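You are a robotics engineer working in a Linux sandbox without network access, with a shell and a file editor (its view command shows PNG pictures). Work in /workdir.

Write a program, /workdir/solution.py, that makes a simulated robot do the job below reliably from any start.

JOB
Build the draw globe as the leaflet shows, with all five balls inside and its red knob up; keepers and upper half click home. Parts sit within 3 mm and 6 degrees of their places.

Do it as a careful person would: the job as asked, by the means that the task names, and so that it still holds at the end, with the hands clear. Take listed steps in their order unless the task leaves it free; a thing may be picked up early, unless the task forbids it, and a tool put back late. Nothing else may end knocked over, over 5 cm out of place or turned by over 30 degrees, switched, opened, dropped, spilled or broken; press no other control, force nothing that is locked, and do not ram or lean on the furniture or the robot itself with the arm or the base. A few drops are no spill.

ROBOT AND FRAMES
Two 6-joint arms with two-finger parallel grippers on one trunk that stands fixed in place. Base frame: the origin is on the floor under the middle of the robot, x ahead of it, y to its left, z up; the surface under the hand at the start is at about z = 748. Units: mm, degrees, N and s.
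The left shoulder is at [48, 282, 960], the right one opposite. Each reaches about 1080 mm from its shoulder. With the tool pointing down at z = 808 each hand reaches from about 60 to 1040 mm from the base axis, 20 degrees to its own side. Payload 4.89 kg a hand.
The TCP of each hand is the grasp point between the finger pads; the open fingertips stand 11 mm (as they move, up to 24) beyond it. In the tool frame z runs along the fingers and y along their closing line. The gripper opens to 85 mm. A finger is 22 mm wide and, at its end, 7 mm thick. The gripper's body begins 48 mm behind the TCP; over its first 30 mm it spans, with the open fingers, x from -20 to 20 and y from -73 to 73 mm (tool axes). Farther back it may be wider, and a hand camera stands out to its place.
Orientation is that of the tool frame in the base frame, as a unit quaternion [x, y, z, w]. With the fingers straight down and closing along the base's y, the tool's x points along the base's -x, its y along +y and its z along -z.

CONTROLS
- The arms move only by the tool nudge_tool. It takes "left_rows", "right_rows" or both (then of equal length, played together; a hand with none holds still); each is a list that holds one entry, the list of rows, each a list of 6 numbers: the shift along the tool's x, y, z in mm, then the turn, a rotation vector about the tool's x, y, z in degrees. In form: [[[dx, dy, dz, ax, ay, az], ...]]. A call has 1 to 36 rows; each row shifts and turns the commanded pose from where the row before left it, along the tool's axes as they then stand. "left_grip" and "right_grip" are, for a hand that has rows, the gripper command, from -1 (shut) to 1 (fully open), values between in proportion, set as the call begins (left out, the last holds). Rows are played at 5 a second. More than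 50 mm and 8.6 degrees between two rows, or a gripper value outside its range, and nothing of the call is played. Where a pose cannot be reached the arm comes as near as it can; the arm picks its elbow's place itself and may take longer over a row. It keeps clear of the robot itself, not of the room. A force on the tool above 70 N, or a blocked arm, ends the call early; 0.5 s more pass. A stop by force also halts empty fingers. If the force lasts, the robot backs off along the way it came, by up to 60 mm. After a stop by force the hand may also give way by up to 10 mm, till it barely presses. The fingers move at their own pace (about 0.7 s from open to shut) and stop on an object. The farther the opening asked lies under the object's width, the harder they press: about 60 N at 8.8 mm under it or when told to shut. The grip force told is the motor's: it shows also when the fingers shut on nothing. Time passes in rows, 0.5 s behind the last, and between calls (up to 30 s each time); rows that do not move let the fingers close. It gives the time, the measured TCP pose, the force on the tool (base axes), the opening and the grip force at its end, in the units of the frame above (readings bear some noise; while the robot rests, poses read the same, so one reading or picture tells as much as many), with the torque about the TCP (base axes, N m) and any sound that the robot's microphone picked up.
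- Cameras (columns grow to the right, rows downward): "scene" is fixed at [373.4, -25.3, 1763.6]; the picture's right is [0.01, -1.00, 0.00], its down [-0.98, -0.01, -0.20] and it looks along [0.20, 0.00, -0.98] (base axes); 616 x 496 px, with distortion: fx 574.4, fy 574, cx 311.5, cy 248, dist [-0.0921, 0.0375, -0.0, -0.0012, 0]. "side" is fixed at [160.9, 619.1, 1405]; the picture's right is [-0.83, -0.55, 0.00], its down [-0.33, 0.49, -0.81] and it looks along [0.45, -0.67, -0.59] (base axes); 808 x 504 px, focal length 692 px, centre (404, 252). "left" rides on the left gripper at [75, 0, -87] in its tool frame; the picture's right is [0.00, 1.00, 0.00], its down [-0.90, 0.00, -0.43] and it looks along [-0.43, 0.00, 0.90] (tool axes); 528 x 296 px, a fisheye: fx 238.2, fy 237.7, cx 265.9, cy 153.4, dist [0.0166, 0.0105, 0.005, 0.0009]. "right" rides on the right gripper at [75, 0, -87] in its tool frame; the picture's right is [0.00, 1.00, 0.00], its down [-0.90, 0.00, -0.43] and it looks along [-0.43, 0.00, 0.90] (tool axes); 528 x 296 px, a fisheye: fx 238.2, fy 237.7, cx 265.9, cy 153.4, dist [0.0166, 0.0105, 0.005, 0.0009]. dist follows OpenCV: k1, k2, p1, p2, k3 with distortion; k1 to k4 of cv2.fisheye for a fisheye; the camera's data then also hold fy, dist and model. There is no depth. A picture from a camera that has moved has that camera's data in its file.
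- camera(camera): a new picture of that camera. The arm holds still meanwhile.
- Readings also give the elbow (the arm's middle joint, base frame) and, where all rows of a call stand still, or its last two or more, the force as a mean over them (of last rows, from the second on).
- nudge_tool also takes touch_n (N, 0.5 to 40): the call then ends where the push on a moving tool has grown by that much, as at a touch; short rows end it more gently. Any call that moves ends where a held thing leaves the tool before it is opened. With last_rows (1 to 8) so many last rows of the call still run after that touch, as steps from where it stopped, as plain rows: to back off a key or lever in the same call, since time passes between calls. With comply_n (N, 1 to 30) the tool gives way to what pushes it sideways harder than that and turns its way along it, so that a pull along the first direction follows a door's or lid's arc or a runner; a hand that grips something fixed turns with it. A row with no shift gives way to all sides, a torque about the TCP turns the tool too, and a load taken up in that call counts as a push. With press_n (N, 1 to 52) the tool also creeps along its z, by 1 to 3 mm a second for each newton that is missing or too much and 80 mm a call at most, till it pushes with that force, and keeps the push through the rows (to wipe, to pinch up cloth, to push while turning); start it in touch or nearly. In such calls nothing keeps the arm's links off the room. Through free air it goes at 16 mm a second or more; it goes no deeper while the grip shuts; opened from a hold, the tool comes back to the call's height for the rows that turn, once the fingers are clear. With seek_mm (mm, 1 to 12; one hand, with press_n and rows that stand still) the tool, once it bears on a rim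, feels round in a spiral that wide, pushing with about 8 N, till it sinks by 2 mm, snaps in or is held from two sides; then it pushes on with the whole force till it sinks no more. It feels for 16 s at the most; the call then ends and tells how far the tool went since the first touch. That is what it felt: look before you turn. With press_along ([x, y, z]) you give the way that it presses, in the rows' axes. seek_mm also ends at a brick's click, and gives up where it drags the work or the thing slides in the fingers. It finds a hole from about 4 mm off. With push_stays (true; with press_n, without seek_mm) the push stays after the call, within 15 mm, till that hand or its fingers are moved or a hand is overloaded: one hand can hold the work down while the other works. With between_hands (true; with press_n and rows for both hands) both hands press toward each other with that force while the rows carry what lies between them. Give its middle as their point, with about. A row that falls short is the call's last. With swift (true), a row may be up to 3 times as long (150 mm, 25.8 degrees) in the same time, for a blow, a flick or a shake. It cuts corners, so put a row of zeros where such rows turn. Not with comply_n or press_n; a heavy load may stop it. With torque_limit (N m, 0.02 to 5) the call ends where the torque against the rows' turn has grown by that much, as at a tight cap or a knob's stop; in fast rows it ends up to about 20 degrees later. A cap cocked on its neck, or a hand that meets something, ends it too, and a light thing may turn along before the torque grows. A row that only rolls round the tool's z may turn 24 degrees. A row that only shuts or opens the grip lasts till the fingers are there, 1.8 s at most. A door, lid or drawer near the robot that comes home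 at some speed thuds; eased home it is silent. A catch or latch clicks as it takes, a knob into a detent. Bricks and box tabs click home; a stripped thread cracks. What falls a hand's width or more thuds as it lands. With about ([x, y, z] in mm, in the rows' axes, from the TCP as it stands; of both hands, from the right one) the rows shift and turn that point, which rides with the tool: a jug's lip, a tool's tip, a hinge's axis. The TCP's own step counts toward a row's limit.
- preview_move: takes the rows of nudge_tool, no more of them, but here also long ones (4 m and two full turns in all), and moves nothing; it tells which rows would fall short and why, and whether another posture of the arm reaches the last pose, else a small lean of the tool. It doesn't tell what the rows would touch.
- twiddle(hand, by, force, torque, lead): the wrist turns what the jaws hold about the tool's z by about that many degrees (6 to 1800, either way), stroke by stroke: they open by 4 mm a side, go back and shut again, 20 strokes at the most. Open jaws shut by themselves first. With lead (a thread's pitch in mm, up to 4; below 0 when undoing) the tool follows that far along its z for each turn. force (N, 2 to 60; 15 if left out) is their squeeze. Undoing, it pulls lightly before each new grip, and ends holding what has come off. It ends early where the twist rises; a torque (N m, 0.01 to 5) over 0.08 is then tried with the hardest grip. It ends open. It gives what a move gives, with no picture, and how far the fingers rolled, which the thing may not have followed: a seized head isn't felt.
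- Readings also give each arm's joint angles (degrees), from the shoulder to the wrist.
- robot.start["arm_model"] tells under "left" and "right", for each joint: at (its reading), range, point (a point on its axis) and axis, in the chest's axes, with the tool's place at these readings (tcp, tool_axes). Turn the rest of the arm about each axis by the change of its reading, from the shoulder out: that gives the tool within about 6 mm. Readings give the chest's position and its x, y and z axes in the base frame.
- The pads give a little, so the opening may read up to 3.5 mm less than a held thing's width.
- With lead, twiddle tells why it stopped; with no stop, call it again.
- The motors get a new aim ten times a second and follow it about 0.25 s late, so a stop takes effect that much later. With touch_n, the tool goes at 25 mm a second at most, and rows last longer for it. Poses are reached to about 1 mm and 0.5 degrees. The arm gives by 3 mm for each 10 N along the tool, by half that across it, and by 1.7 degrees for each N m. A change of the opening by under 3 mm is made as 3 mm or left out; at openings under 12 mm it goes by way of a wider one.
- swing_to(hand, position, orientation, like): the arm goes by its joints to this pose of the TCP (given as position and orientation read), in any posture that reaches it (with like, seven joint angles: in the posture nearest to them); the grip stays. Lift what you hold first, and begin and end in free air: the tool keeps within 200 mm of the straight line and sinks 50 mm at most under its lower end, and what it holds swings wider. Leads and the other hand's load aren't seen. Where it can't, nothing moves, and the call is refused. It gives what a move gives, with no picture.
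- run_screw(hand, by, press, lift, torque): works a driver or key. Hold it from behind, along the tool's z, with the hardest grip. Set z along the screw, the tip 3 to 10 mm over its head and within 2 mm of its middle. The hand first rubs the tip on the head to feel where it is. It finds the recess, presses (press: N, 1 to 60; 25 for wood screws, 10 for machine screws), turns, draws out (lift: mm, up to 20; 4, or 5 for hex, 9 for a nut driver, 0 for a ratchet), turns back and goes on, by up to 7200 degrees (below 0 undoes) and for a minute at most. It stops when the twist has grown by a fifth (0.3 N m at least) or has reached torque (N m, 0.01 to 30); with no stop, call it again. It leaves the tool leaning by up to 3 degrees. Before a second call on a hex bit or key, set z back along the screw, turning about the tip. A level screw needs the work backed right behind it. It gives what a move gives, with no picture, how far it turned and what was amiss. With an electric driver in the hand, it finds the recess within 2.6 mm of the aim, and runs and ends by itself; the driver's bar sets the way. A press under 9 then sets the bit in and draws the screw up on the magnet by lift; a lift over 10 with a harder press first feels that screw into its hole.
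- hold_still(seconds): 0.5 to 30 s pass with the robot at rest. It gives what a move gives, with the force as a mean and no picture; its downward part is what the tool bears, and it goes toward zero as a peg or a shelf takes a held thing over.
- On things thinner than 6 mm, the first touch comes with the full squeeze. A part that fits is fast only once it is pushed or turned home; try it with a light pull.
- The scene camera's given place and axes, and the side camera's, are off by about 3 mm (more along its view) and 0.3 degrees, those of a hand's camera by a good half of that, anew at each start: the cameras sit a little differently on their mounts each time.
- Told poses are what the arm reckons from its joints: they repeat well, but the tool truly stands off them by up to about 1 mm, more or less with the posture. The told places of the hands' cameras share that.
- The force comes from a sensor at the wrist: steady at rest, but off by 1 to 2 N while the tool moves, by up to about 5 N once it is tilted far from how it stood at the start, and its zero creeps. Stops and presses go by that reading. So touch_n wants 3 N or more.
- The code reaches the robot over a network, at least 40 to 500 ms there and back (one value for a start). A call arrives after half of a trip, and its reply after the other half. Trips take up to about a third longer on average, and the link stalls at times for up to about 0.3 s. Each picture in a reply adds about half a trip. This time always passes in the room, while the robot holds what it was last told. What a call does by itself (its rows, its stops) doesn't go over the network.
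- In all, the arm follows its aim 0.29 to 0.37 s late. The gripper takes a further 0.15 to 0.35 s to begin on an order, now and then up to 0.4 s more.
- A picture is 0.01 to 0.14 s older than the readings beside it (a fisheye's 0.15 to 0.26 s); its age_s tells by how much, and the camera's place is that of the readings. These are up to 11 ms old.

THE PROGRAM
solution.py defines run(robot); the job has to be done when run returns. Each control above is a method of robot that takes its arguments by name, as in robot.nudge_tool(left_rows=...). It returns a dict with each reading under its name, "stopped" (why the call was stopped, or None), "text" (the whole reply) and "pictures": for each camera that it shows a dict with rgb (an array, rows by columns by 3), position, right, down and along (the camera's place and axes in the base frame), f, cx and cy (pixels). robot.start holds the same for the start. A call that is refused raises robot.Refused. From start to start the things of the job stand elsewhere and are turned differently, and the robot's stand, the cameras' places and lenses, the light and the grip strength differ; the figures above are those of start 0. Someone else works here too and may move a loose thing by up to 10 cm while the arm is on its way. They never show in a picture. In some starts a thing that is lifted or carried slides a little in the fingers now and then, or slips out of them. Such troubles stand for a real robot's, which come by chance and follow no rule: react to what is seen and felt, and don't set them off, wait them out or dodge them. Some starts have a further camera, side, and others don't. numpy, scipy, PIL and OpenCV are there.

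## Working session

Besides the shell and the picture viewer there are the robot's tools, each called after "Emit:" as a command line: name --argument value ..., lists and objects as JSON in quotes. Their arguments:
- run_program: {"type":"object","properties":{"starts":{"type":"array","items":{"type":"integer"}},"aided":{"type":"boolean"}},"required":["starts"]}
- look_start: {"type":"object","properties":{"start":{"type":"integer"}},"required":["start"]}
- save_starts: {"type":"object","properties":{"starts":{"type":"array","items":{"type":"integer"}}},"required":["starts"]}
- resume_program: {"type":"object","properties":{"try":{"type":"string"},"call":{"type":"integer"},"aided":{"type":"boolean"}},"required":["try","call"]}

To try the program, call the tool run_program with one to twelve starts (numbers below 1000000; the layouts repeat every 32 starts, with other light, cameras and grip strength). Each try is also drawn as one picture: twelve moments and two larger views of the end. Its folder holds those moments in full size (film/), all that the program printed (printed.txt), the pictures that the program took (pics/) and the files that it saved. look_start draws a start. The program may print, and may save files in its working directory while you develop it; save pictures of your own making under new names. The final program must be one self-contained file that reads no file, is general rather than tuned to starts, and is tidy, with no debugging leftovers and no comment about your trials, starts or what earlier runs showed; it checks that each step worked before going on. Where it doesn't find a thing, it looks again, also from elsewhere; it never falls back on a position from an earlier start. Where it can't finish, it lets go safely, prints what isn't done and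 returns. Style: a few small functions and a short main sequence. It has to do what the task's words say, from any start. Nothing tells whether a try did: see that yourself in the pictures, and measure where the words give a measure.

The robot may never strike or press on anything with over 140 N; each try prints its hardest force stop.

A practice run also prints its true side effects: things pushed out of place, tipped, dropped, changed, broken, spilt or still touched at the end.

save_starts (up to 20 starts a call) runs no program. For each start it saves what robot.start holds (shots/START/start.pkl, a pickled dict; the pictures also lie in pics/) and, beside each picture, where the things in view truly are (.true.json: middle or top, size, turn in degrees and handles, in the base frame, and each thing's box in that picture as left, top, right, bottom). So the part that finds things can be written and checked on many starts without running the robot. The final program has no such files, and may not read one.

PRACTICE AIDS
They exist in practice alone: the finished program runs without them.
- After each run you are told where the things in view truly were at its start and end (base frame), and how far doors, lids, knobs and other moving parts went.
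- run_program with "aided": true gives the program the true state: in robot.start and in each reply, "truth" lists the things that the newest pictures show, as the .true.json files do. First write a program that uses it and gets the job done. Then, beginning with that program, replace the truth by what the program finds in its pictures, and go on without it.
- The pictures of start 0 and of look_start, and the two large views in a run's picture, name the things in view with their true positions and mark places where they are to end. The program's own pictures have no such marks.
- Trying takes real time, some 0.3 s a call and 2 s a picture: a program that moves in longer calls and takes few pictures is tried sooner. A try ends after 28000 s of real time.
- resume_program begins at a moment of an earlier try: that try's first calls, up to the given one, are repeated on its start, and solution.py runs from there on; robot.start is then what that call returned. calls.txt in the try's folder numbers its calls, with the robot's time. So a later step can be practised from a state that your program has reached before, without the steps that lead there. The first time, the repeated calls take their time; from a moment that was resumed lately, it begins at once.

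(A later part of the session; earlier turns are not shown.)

View /workdir/v/a.png

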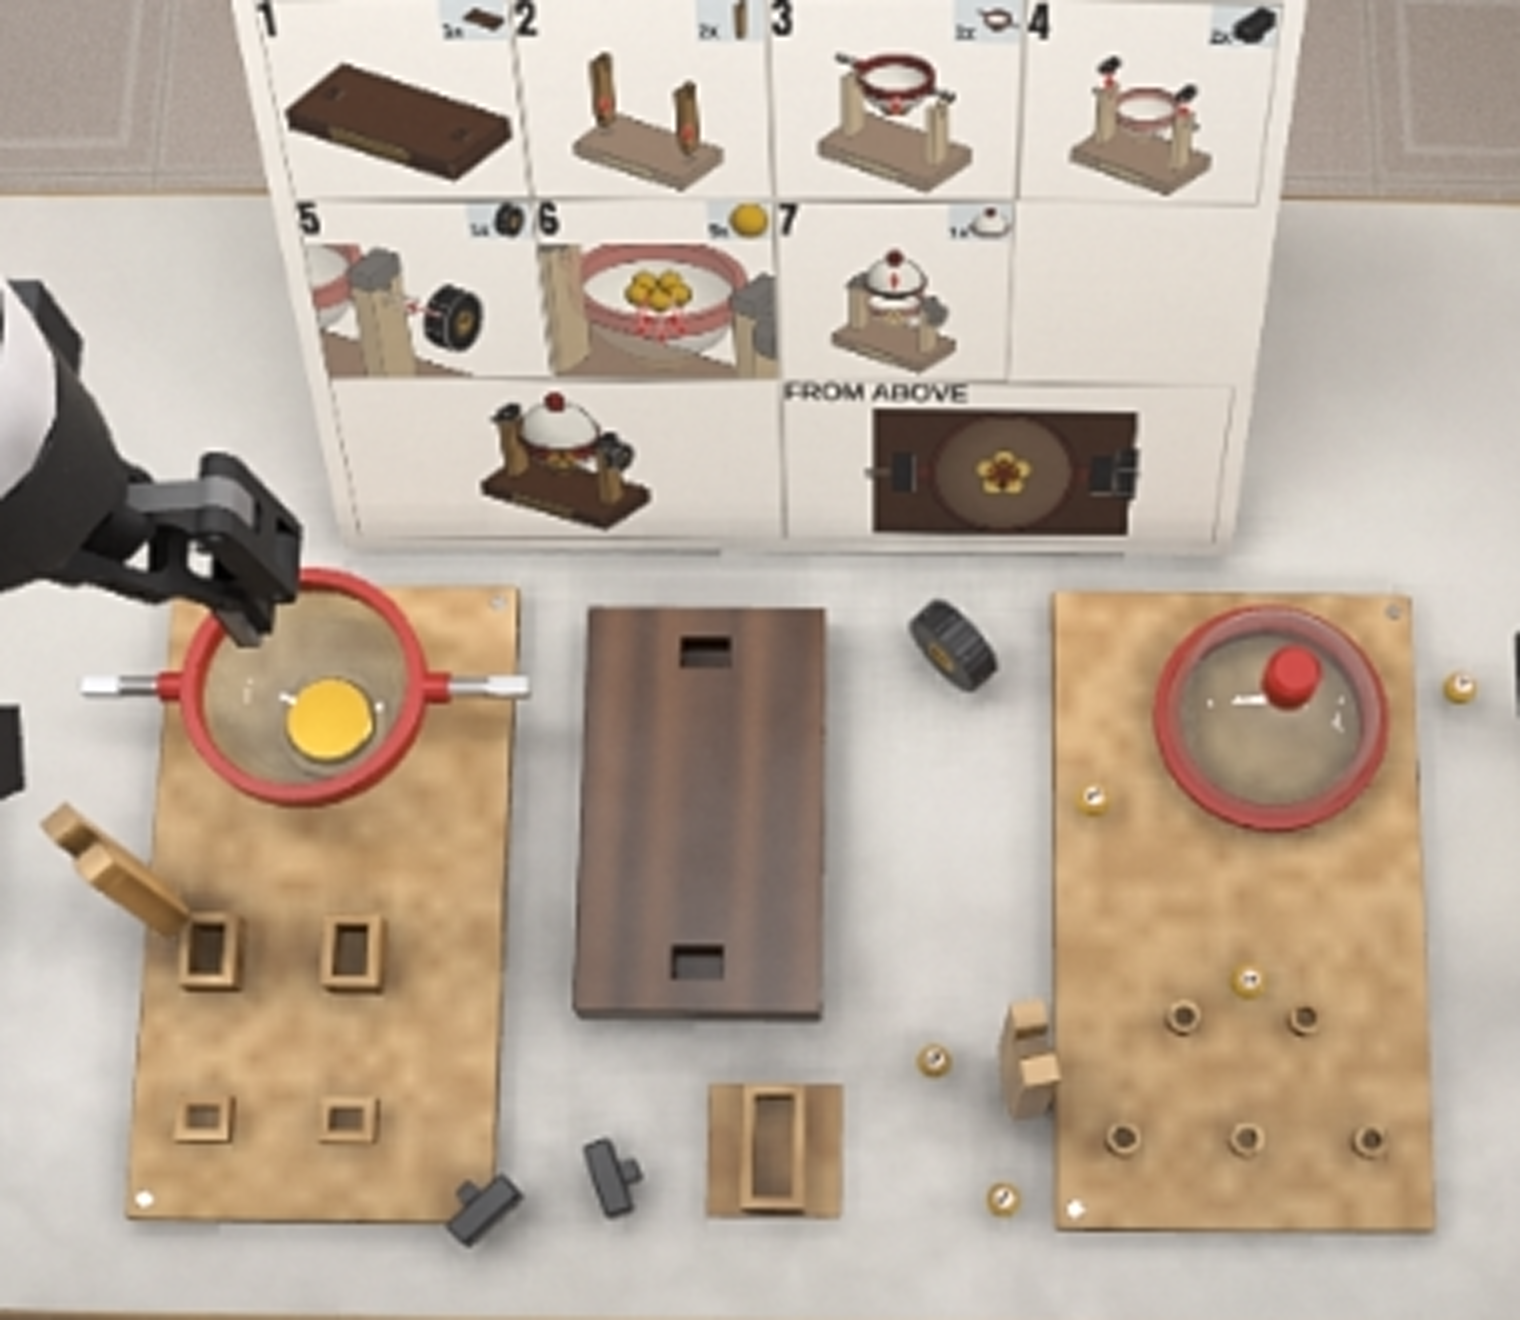

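View /workdir/v/b.png

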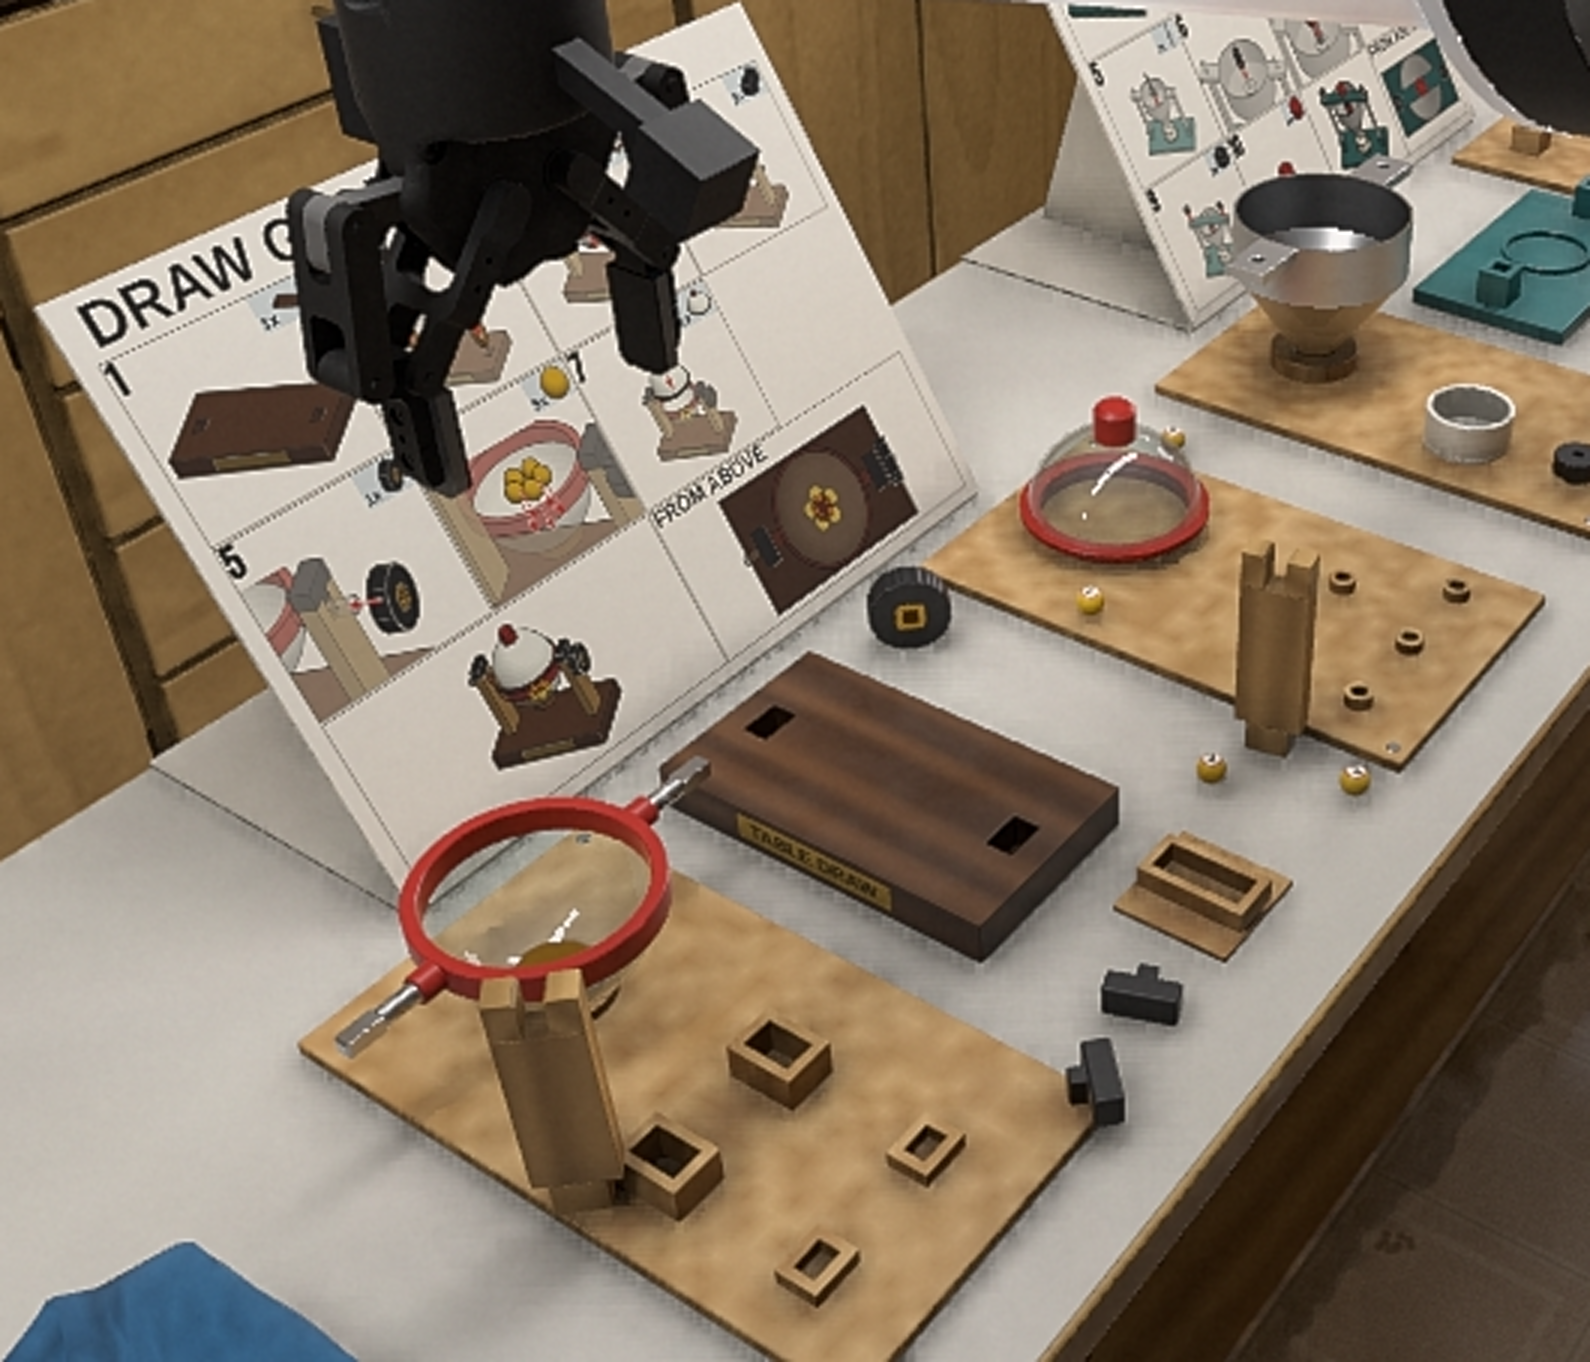

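```bash
cd /workdir; python3 - <<'E'
import json,glob,pickle
import cv2,numpy as np
from collections import defaultdict
A=defaultdict(list)
for s in range(32):
    T={}
    for c in ['scene','left','right','side']:
        for t in json.load(open(f'/workdir/shots/{s}/pics/000_{c}.true.json'))['things']:
            T[(t['name'],tuple(t['centre']))]=t
    for k in sorted(T):
        A[k[0]].append((s,T[k]))
for n,l in A.items():
    print('==',n,len(l), l[0][1]['size'])
    if n in('draw globe base','forked upright','axle keeper','hand wheel','lower globe half','upper globe half','draw globe leaflet'):
        print('; '.join(f"{s}:{int(t['centre'][0])},{int(t['centre'][1])},{int(t['centre'][2])} y{int(t['yaw'])} t{t['tilt']}" for s,t in l))
    elif n=='number ball':
        c=np.array([t['centre'] for s,t in l]); print(c.min(0),c.max(0), np.unique(c[:,2],return_counts=True))
for k in range(4):
    ims=[cv2.imread(f'shots/{s}/pics/000_scene.png') for s in range(8*k,8*k+8)]
    print([i.shape for i in ims])
E
```

```text
== axle keeper 64 [16.0, 34.0, 21.0]
0:483,159,756 y-108 t90; 0:497,99,748 y-70 t90; 1:574,265,756 y49 t90; 1:747,13,748 y139 t90; 2:594,-87,748 y12 t90; 2:807,-10,748 y-76 t90; 3:507,78,748 y-107 t90; 3:569,362,748 y70 t90; 4:610,313,756 y6 t90; 4:675,207,756 y-71 t90; 5:534,245,748 y76 t90; 5:574,96,756 y-89 t90; 6:536,366,756 y65 t90; 6:598,262,756 y26 t90; 7:600,302,748 y-85 t90; 7:603,152,756 y-135 t90; 8:507,-36,748 y47 t90; 8:556,-73,750 y62 t180; 9:422,224,755 y-180 t99; 9:762,287,748 y157 t90; 10:519,5,748 y55 t90; 10:589,245,748 y41 t90; 11:635,373,748 y58 t90; 11:676,241,756 y-33 t90; 12:461,97,748 y-142 t90; 12:531,355,748 y59 t90; 13:610,106,748 y172 t90; 13:659,358,756 y147 t90; 14:741,-363,748 y92 t90; 14:855,52,748 y-96 t90; 15:462,345,748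 y171 t90; 15:716,392,748 y56 t90; 16:782,2,748 y-45 t90; 16:784,-60,748 y22 t90; 17:461,221,748 y33 t90; 17:618,101,755 y-90 t99; 18:444,54,748 y15 t90; 18:702,83,748 y146 t90; 19:603,117,748 y60 t90; 19:604,158,756 y-79 t90; 20:531,352,748 y135 t90; 20:582,-54,748 y167 t90; 21:529,69,748 y-167 t90; 21:542,194,756 y96 t90; 22:521,184,748 y-17 t90; 22:591,244,756 y-152 t90; 23:575,3,748 y157 t90; 23:607,301,756 y29 t90; 24:471,217,748 y-109 t90; 24:563,235,750 y-90 t180; 25:531,243,756 y174 t90; 25:598,45,748 y105 t90; 26:460,169,748 y139 t90; 26:509,153,748 y-168 t90; 27:595,44,748 y-109 t90; 27:662,432,753 y90 t88; 28:513,352,748 y-8 t90; 28:589,192,753 y-73 t90; 29:501,205,748 y85 t90; 29:693,365,748 y-87 t90; 30:499,42,748 y-14 t90; 30:592,103,748 y176 t90; 31:459,345,748 y-55 t90; 31:494,17,748 y-59 t90
== batter funnel 25 [186.0, 107.0, 105.0]
== draw globe base 32 [190.0, 110.0, 24.0]
0:664,65,752 y-180 t0; 1:627,-23,752 y-92 t0; 2:690,-20,752 y-90 t0; 3:707,14,752 y-8 t0; 4:723,79,752 y-13 t0; 5:690,-70,752 y-90 t0; 6:710,77,752 y-87 t0; 7:690,-20,752 y-90 t0; 8:690,30,752 y-90 t0; 9:590,30,752 y-90 t0; 10:708,-41,752 y2 t0; 11:686,27,752 y-92 t0; 12:640,30,752 y-90 t0; 13:690,130,752 y-90 t0; 14:715,-23,752 y95 t0; 15:640,80,752 y-90 t0; 16:667,-26,752 y-90 t0; 17:668,-7,752 y173 t0; 18:604,-50,752 y-2 t0; 19:697,27,752 y-92 t0; 20:690,30,752 y-90 t0; 21:690,-20,752 y-90 t0; 22:690,80,752 y-90 t0; 23:690,80,752 y-90 t0; 24:648,128,752 y-89 t0; 25:692,-28,752 y-91 t0; 26:622,67,752 y-89 t0; 27:690,130,752 y-90 t0; 28:690,80,752 y-90 t0; 29:723,35,752 y8 t0; 30:690,30,752 y-90 t0; 31:649,71,752 y-87 t0
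== drip catcher 25 [52.0, 52.0, 26.0]
== forked upright 64 [14.0, 34.0, 118.0]
0:539,-79,799 y-79 t0; 0:617,310,807 y-48 t1; 1:462,174,799 y114 t0; 1:514,329,780 y-92 t55; 2:502,-111,799 y-27 t0; 2:601,311,799 y-83 t0; 3:555,-38,799 y-163 t0; 3:666,366,799 y-96 t0; 4:561,410,799 y-10 t0; 4:669,303,807 y31 t0; 5:586,-136,799 y-51 t0; 5:634,79,807 y93 t0; 6:617,165,799 y169 t0; 6:802,111,799 y-180 t0; 7:505,48,799 y-166 t0; 7:788,-34,799 y95 t0; 8:594,105,799 y130 t0; 8:654,187,807 y34 t0; 9:473,109,799 y153 t0; 9:681,46,799 y134 t0; 10:570,12,799 y-169 t0; 10:594,81,807 y-8 t0; 11:511,243,799 y-74 t0; 11:586,194,807 y-176 t0; 12:453,-35,799 y100 t0; 12:529,109,799 y58 t0; 13:542,301,807 y163 t0; 13:579,412,807 y-40 t0; 14:781,-371,778 y-91 t57; 14:832,-258,807 y150 t0; 15:475,151,799 y78 t0; 15:546,390,799 y145 t0; 16:839,-108,799 y-167 t0; 16:871,52,799 y92 t0; 17:484,-91,799 y86 t0; 17:526,36,756 y90 t81; 18:438,176,807 y70 t0; 18:489,162,807 y-18 t0; 19:507,182,799 y-179 t0; 19:593,349,799 y-95 t0; 20:507,-58,799 y63 t0; 20:808,-14,799 y-77 t0; 21:582,-109,799 y-2 t0; 21:791,36,799 y37 t0; 22:562,408,799 y40 t0; 22:604,161,799 y55 t0; 23:662,367,807 y-166 t0; 23:785,144,799 y-28 t0; 24:606,451,799 y-103 t0; 24:740,189,799 y-34 t0; 25:614,226,807 y152 t1; 25:619,133,807 y-81 t0; 26:461,259,799 y-171 t0; 26:562,420,784 y0 t52; 27:587,363,807 y81 t0; 27:806,153,799 y48 t0; 28:555,8,799 y7 t0; 28:660,408,799 y-37 t0; 29:539,354,799 y-113 t0; 29:588,122,799 y106 t0; 30:511,341,799 y148 t0; 30:528,101,799 y134 t0; 31:489,407,799 y-47 t0; 31:554,325,807 y36 t0
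== hand wheel 32 [16.0, 43.0, 43.0]
0:742,-49,761 y-46 t0; 1:526,-109,761 y-117 t0; 2:507,70,761 y-127 t0; 3:503,-134,761 y-165 t0; 4:519,136,761 y134 t0; 5:656,258,761 y66 t0; 6:516,166,761 y17 t0; 7:575,61,761 y-99 t0; 8:803,-49,761 y87 t0; 9:434,-52,761 y-103 t0; 10:558,-143,761 y-19 t0; 11:513,105,761 y-138 t0; 12:749,99,761 y-179 t0; 13:568,66,761 y4 t0; 14:868,-133,761 y-162 t0; 15:742,46,761 y99 t0; 16:898,2,761 y-145 t0; 17:480,51,748 y89 t90; 18:499,-359,761 y-121 t0; 19:543,124,761 y111 t0; 20:530,-11,761 y-108 t0; 21:495,-70,748 y-139 t90; 22:526,-22,761 y-15 t0; 23:592,154,761 y177 t0; 24:540,46,761 y105 t0; 25:571,-96,761 y121 t0; 26:494,11,761 y-123 t0; 27:537,57,761 y-124 t0; 28:794,29,761 y-76 t0; 29:515,153,761 y19 t0; 30:676,-289,761 y-126 t0; 31:474,143,761 y68 t0
== lower globe half 32 [200.0, 108.0, 63.0]
0:705,238,779 y-90 t0; 1:705,188,779 y-90 t0; 2:755,188,779 y-90 t0; 3:755,238,779 y-90 t0; 4:755,288,779 y-90 t0; 5:755,138,779 y-90 t0; 6:755,288,779 y-90 t0; 7:755,188,779 y-90 t0; 8:755,238,779 y-90 t0; 9:655,238,779 y-90 t0; 10:755,138,779 y-90 t0; 11:755,238,779 y-90 t0; 12:705,238,779 y-90 t0; 13:755,338,779 y-90 t0; 14:645,-238,779 y90 t0; 15:640,278,780 y11 t2; 16:645,-238,779 y90 t0; 17:705,188,779 y-90 t0; 18:713,267,779 y179 t0; 19:755,238,779 y-90 t0; 20:755,238,779 y-90 t0; 21:755,188,779 y-90 t0; 22:755,288,779 y-90 t0; 23:755,288,779 y-90 t0; 24:705,338,779 y-90 t0; 25:755,188,779 y-90 t0; 26:705,288,779 y-90 t0; 27:755,338,779 y-90 t0; 28:755,288,779 y-90 t0; 29:755,238,779 y-90 t0; 30:701,268,779 y-78 t0; 31:705,288,779 y-90 t0
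== number ball 160 [15.0, 15.0, 15.0]
[ 396. -415.  747.] [912. 288. 763.] (array([747., 751., 755., 762., 763.]), array([112,   4,  41,   2,   1]))
== thumb nut 24 [28.0, 28.0, 17.0]
== upper globe half 32 [108.0, 108.0, 75.0]
0:710,-195,785 y-90 t0; 1:595,-261,785 y-177 t0; 2:724,-230,785 y96 t0; 3:711,-187,785 y176 t0; 4:746,-139,785 y-89 t0; 5:682,-279,785 y-91 t0; 6:637,-163,785 y154 t0; 7:630,-273,785 y25 t0; 8:720,-210,785 y129 t0; 9:583,-161,785 y-11 t0; 10:728,-205,785 y-164 t0; 11:674,-199,786 y97 t1; 12:706,-158,785 y-165 t0; 13:715,-76,785 y-3 t0; 14:640,195,785 y90 t0; 15:664,-139,785 y110 t0; 16:685,202,785 y1 t0; 17:660,-256,785 y75 t0; 18:609,-267,785 y157 t0; 19:704,-179,785 y-90 t0; 20:713,-181,785 y-84 t0; 21:773,-295,785 y88 t0; 22:760,-145,785 y-90 t0; 23:709,-131,785 y-82 t0; 24:657,-57,785 y71 t0; 25:760,-245,785 y-90 t0; 26:686,-154,785 y-6 t0; 27:730,-135,785 y-68 t0; 28:721,-133,785 y-69 t0; 29:715,-177,785 y-75 t0; 30:713,-146,785 y73 t0; 31:668,-163,785 y98 t0
== draw globe leaflet 2 [420.0, 193.0, 265.0]
1:888,-8,873 y-90 t0; 16:461,7,873 y90 t0
== folded blue t-shirt 20 [189.0, 229.0, 21.0]
[(496, 616, 3), (496, 616, 3), (496, 616, 3), (496, 616, 3), (496, 616, 3), (496, 616, 3), (496, 616, 3), (496, 616, 3)]
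[(496, 616, 3), (496, 616, 3), (496, 616, 3), (496, 616, 3), (496, 616, 3), (496, 616, 3), (496, 616, 3), (496, 616, 3)]
[(496, 616, 3), (496, 616, 3), (496, 616, 3), (496, 616, 3), (496, 616, 3), (496, 616, 3), (496, 616, 3), (496, 616, 3)]
[(496, 616, 3), (496, 616, 3), (496, 616, 3), (496, 616, 3), (496, 616, 3), (496, 616, 3), (496, 616, 3), (496, 616, 3)]
```

```bash
cd /workdir; cat > common.py <<'E'
import json,pickle,cv2,numpy as np
def truth(s):
    T={}
    for c in ['scene','left','right','side']:
        for t in json.load(open(f'/workdir/shots/{s}/pics/000_{c}.true.json'))['things']:
            T[(t['name'],tuple(t['centre']))]=t
    return [T[k] for k in sorted(T)]
def start(s): return pickle.load(open(f'/workdir/shots/{s}/start.pkl','rb'))
E
python3 - <<'E'
import cv2,numpy as np,json
for k in range(4):
    tiles=[]
    for s in range(8*k,8*k+8):
        best=None
        for c in ['scene','side']:
            th=[t for t in json.load(open(f'shots/{s}/pics/000_{c}.true.json'))['things'] if t['name'] in('draw globe base','forked upright','axle keeper','hand wheel','lower globe half','upper globe half','number ball')]
            b=np.array([t['box'] for t in th]); 
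            if c=='scene' or len(th)>best[0]: best=(len(th),c,b)
        n,c,b=best
        im=cv2.imread(f'shots/{s}/pics/000_{c}.png')
        x0,y0=np.maximum(b[:,:2].min(0)-25,0); x1,y1=b[:,2:].max(0)+25
        im=im[y0:y1,x0:x1]
        sc=min(900/im.shape[1],480/im.shape[0])
        im=cv2.resize(im,None,fx=sc,fy=sc,interpolation=cv2.INTER_CUBIC)
        t=np.zeros((480,900,3),np.uint8); t[:im.shape[0],:im.shape[1]]=im[:480,:900]
        cv2.putText(t,f'{s} {c}',(5,25),0,0.9,(0,255,0),2)
        tiles.append(t)
    cv2.imwrite(f'v/m{k}.jpg',np.vstack([np.hstack(tiles[i:i+2]) for i in range(0,8,2)]),[1,92])
E
```

```text
Traceback (most recent call last):
  File "<stdin>", line 8, in <module>
KeyError: 'box'
```

View /workdir/v/m0.jpg

```text
The path /workdir/v/m0.jpg does not exist. Please provide a valid path.
```

View /workdir/v/m1.jpg

```text
The path /workdir/v/m1.jpg does not exist. Please provide a valid path.
```

View /workdir/v/m2.jpg

```text
The path /workdir/v/m2.jpg does not exist. Please provide a valid path.
```

View /workdir/v/m3.jpg

```text
The path /workdir/v/m3.jpg does not exist. Please provide a valid path.
```

```bash
cd /workdir; python3 - <<'E'
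import cv2,numpy as np,json
for k in range(4):
    tiles=[]
    for s in range(8*k,8*k+8):
        best=None
        for c in ['scene','side']:
            th=[t for t in json.load(open(f'shots/{s}/pics/000_{c}.true.json'))['things'] if 'box' in t and t['name'] in('draw globe base','forked upright','axle keeper','hand wheel','lower globe half','upper globe half','number ball')]
            b=np.array([t['box'] for t in th]); 
            if c=='scene' or len(th)>best[0]: best=(len(th),c,b)
        n,c,b=best
        im=cv2.imread(f'shots/{s}/pics/000_{c}.png')
        x0,y0=np.maximum(b[:,:2].min(0)-25,0); x1,y1=b[:,2:].max(0)+25
        im=im[y0:y1,x0:x1]
        sc=min(760/im.shape[1],420/im.shape[0])
        im=cv2.resize(im,None,fx=sc,fy=sc,interpolation=cv2.INTER_CUBIC)
        t=np.zeros((420,760,3),np.uint8); t[:im.shape[0],:im.shape[1]]=im[:420,:760]
        cv2.putText(t,f'{s} {c}',(5,25),0,0.9,(0,255,0),2)
        tiles.append(t)
    cv2.imwrite(f'v/m{k}.jpg',np.vstack([np.hstack(tiles[i:i+2]) for i in range(0,8,2)]),[1,92])
E
```

```text
(no output)
```

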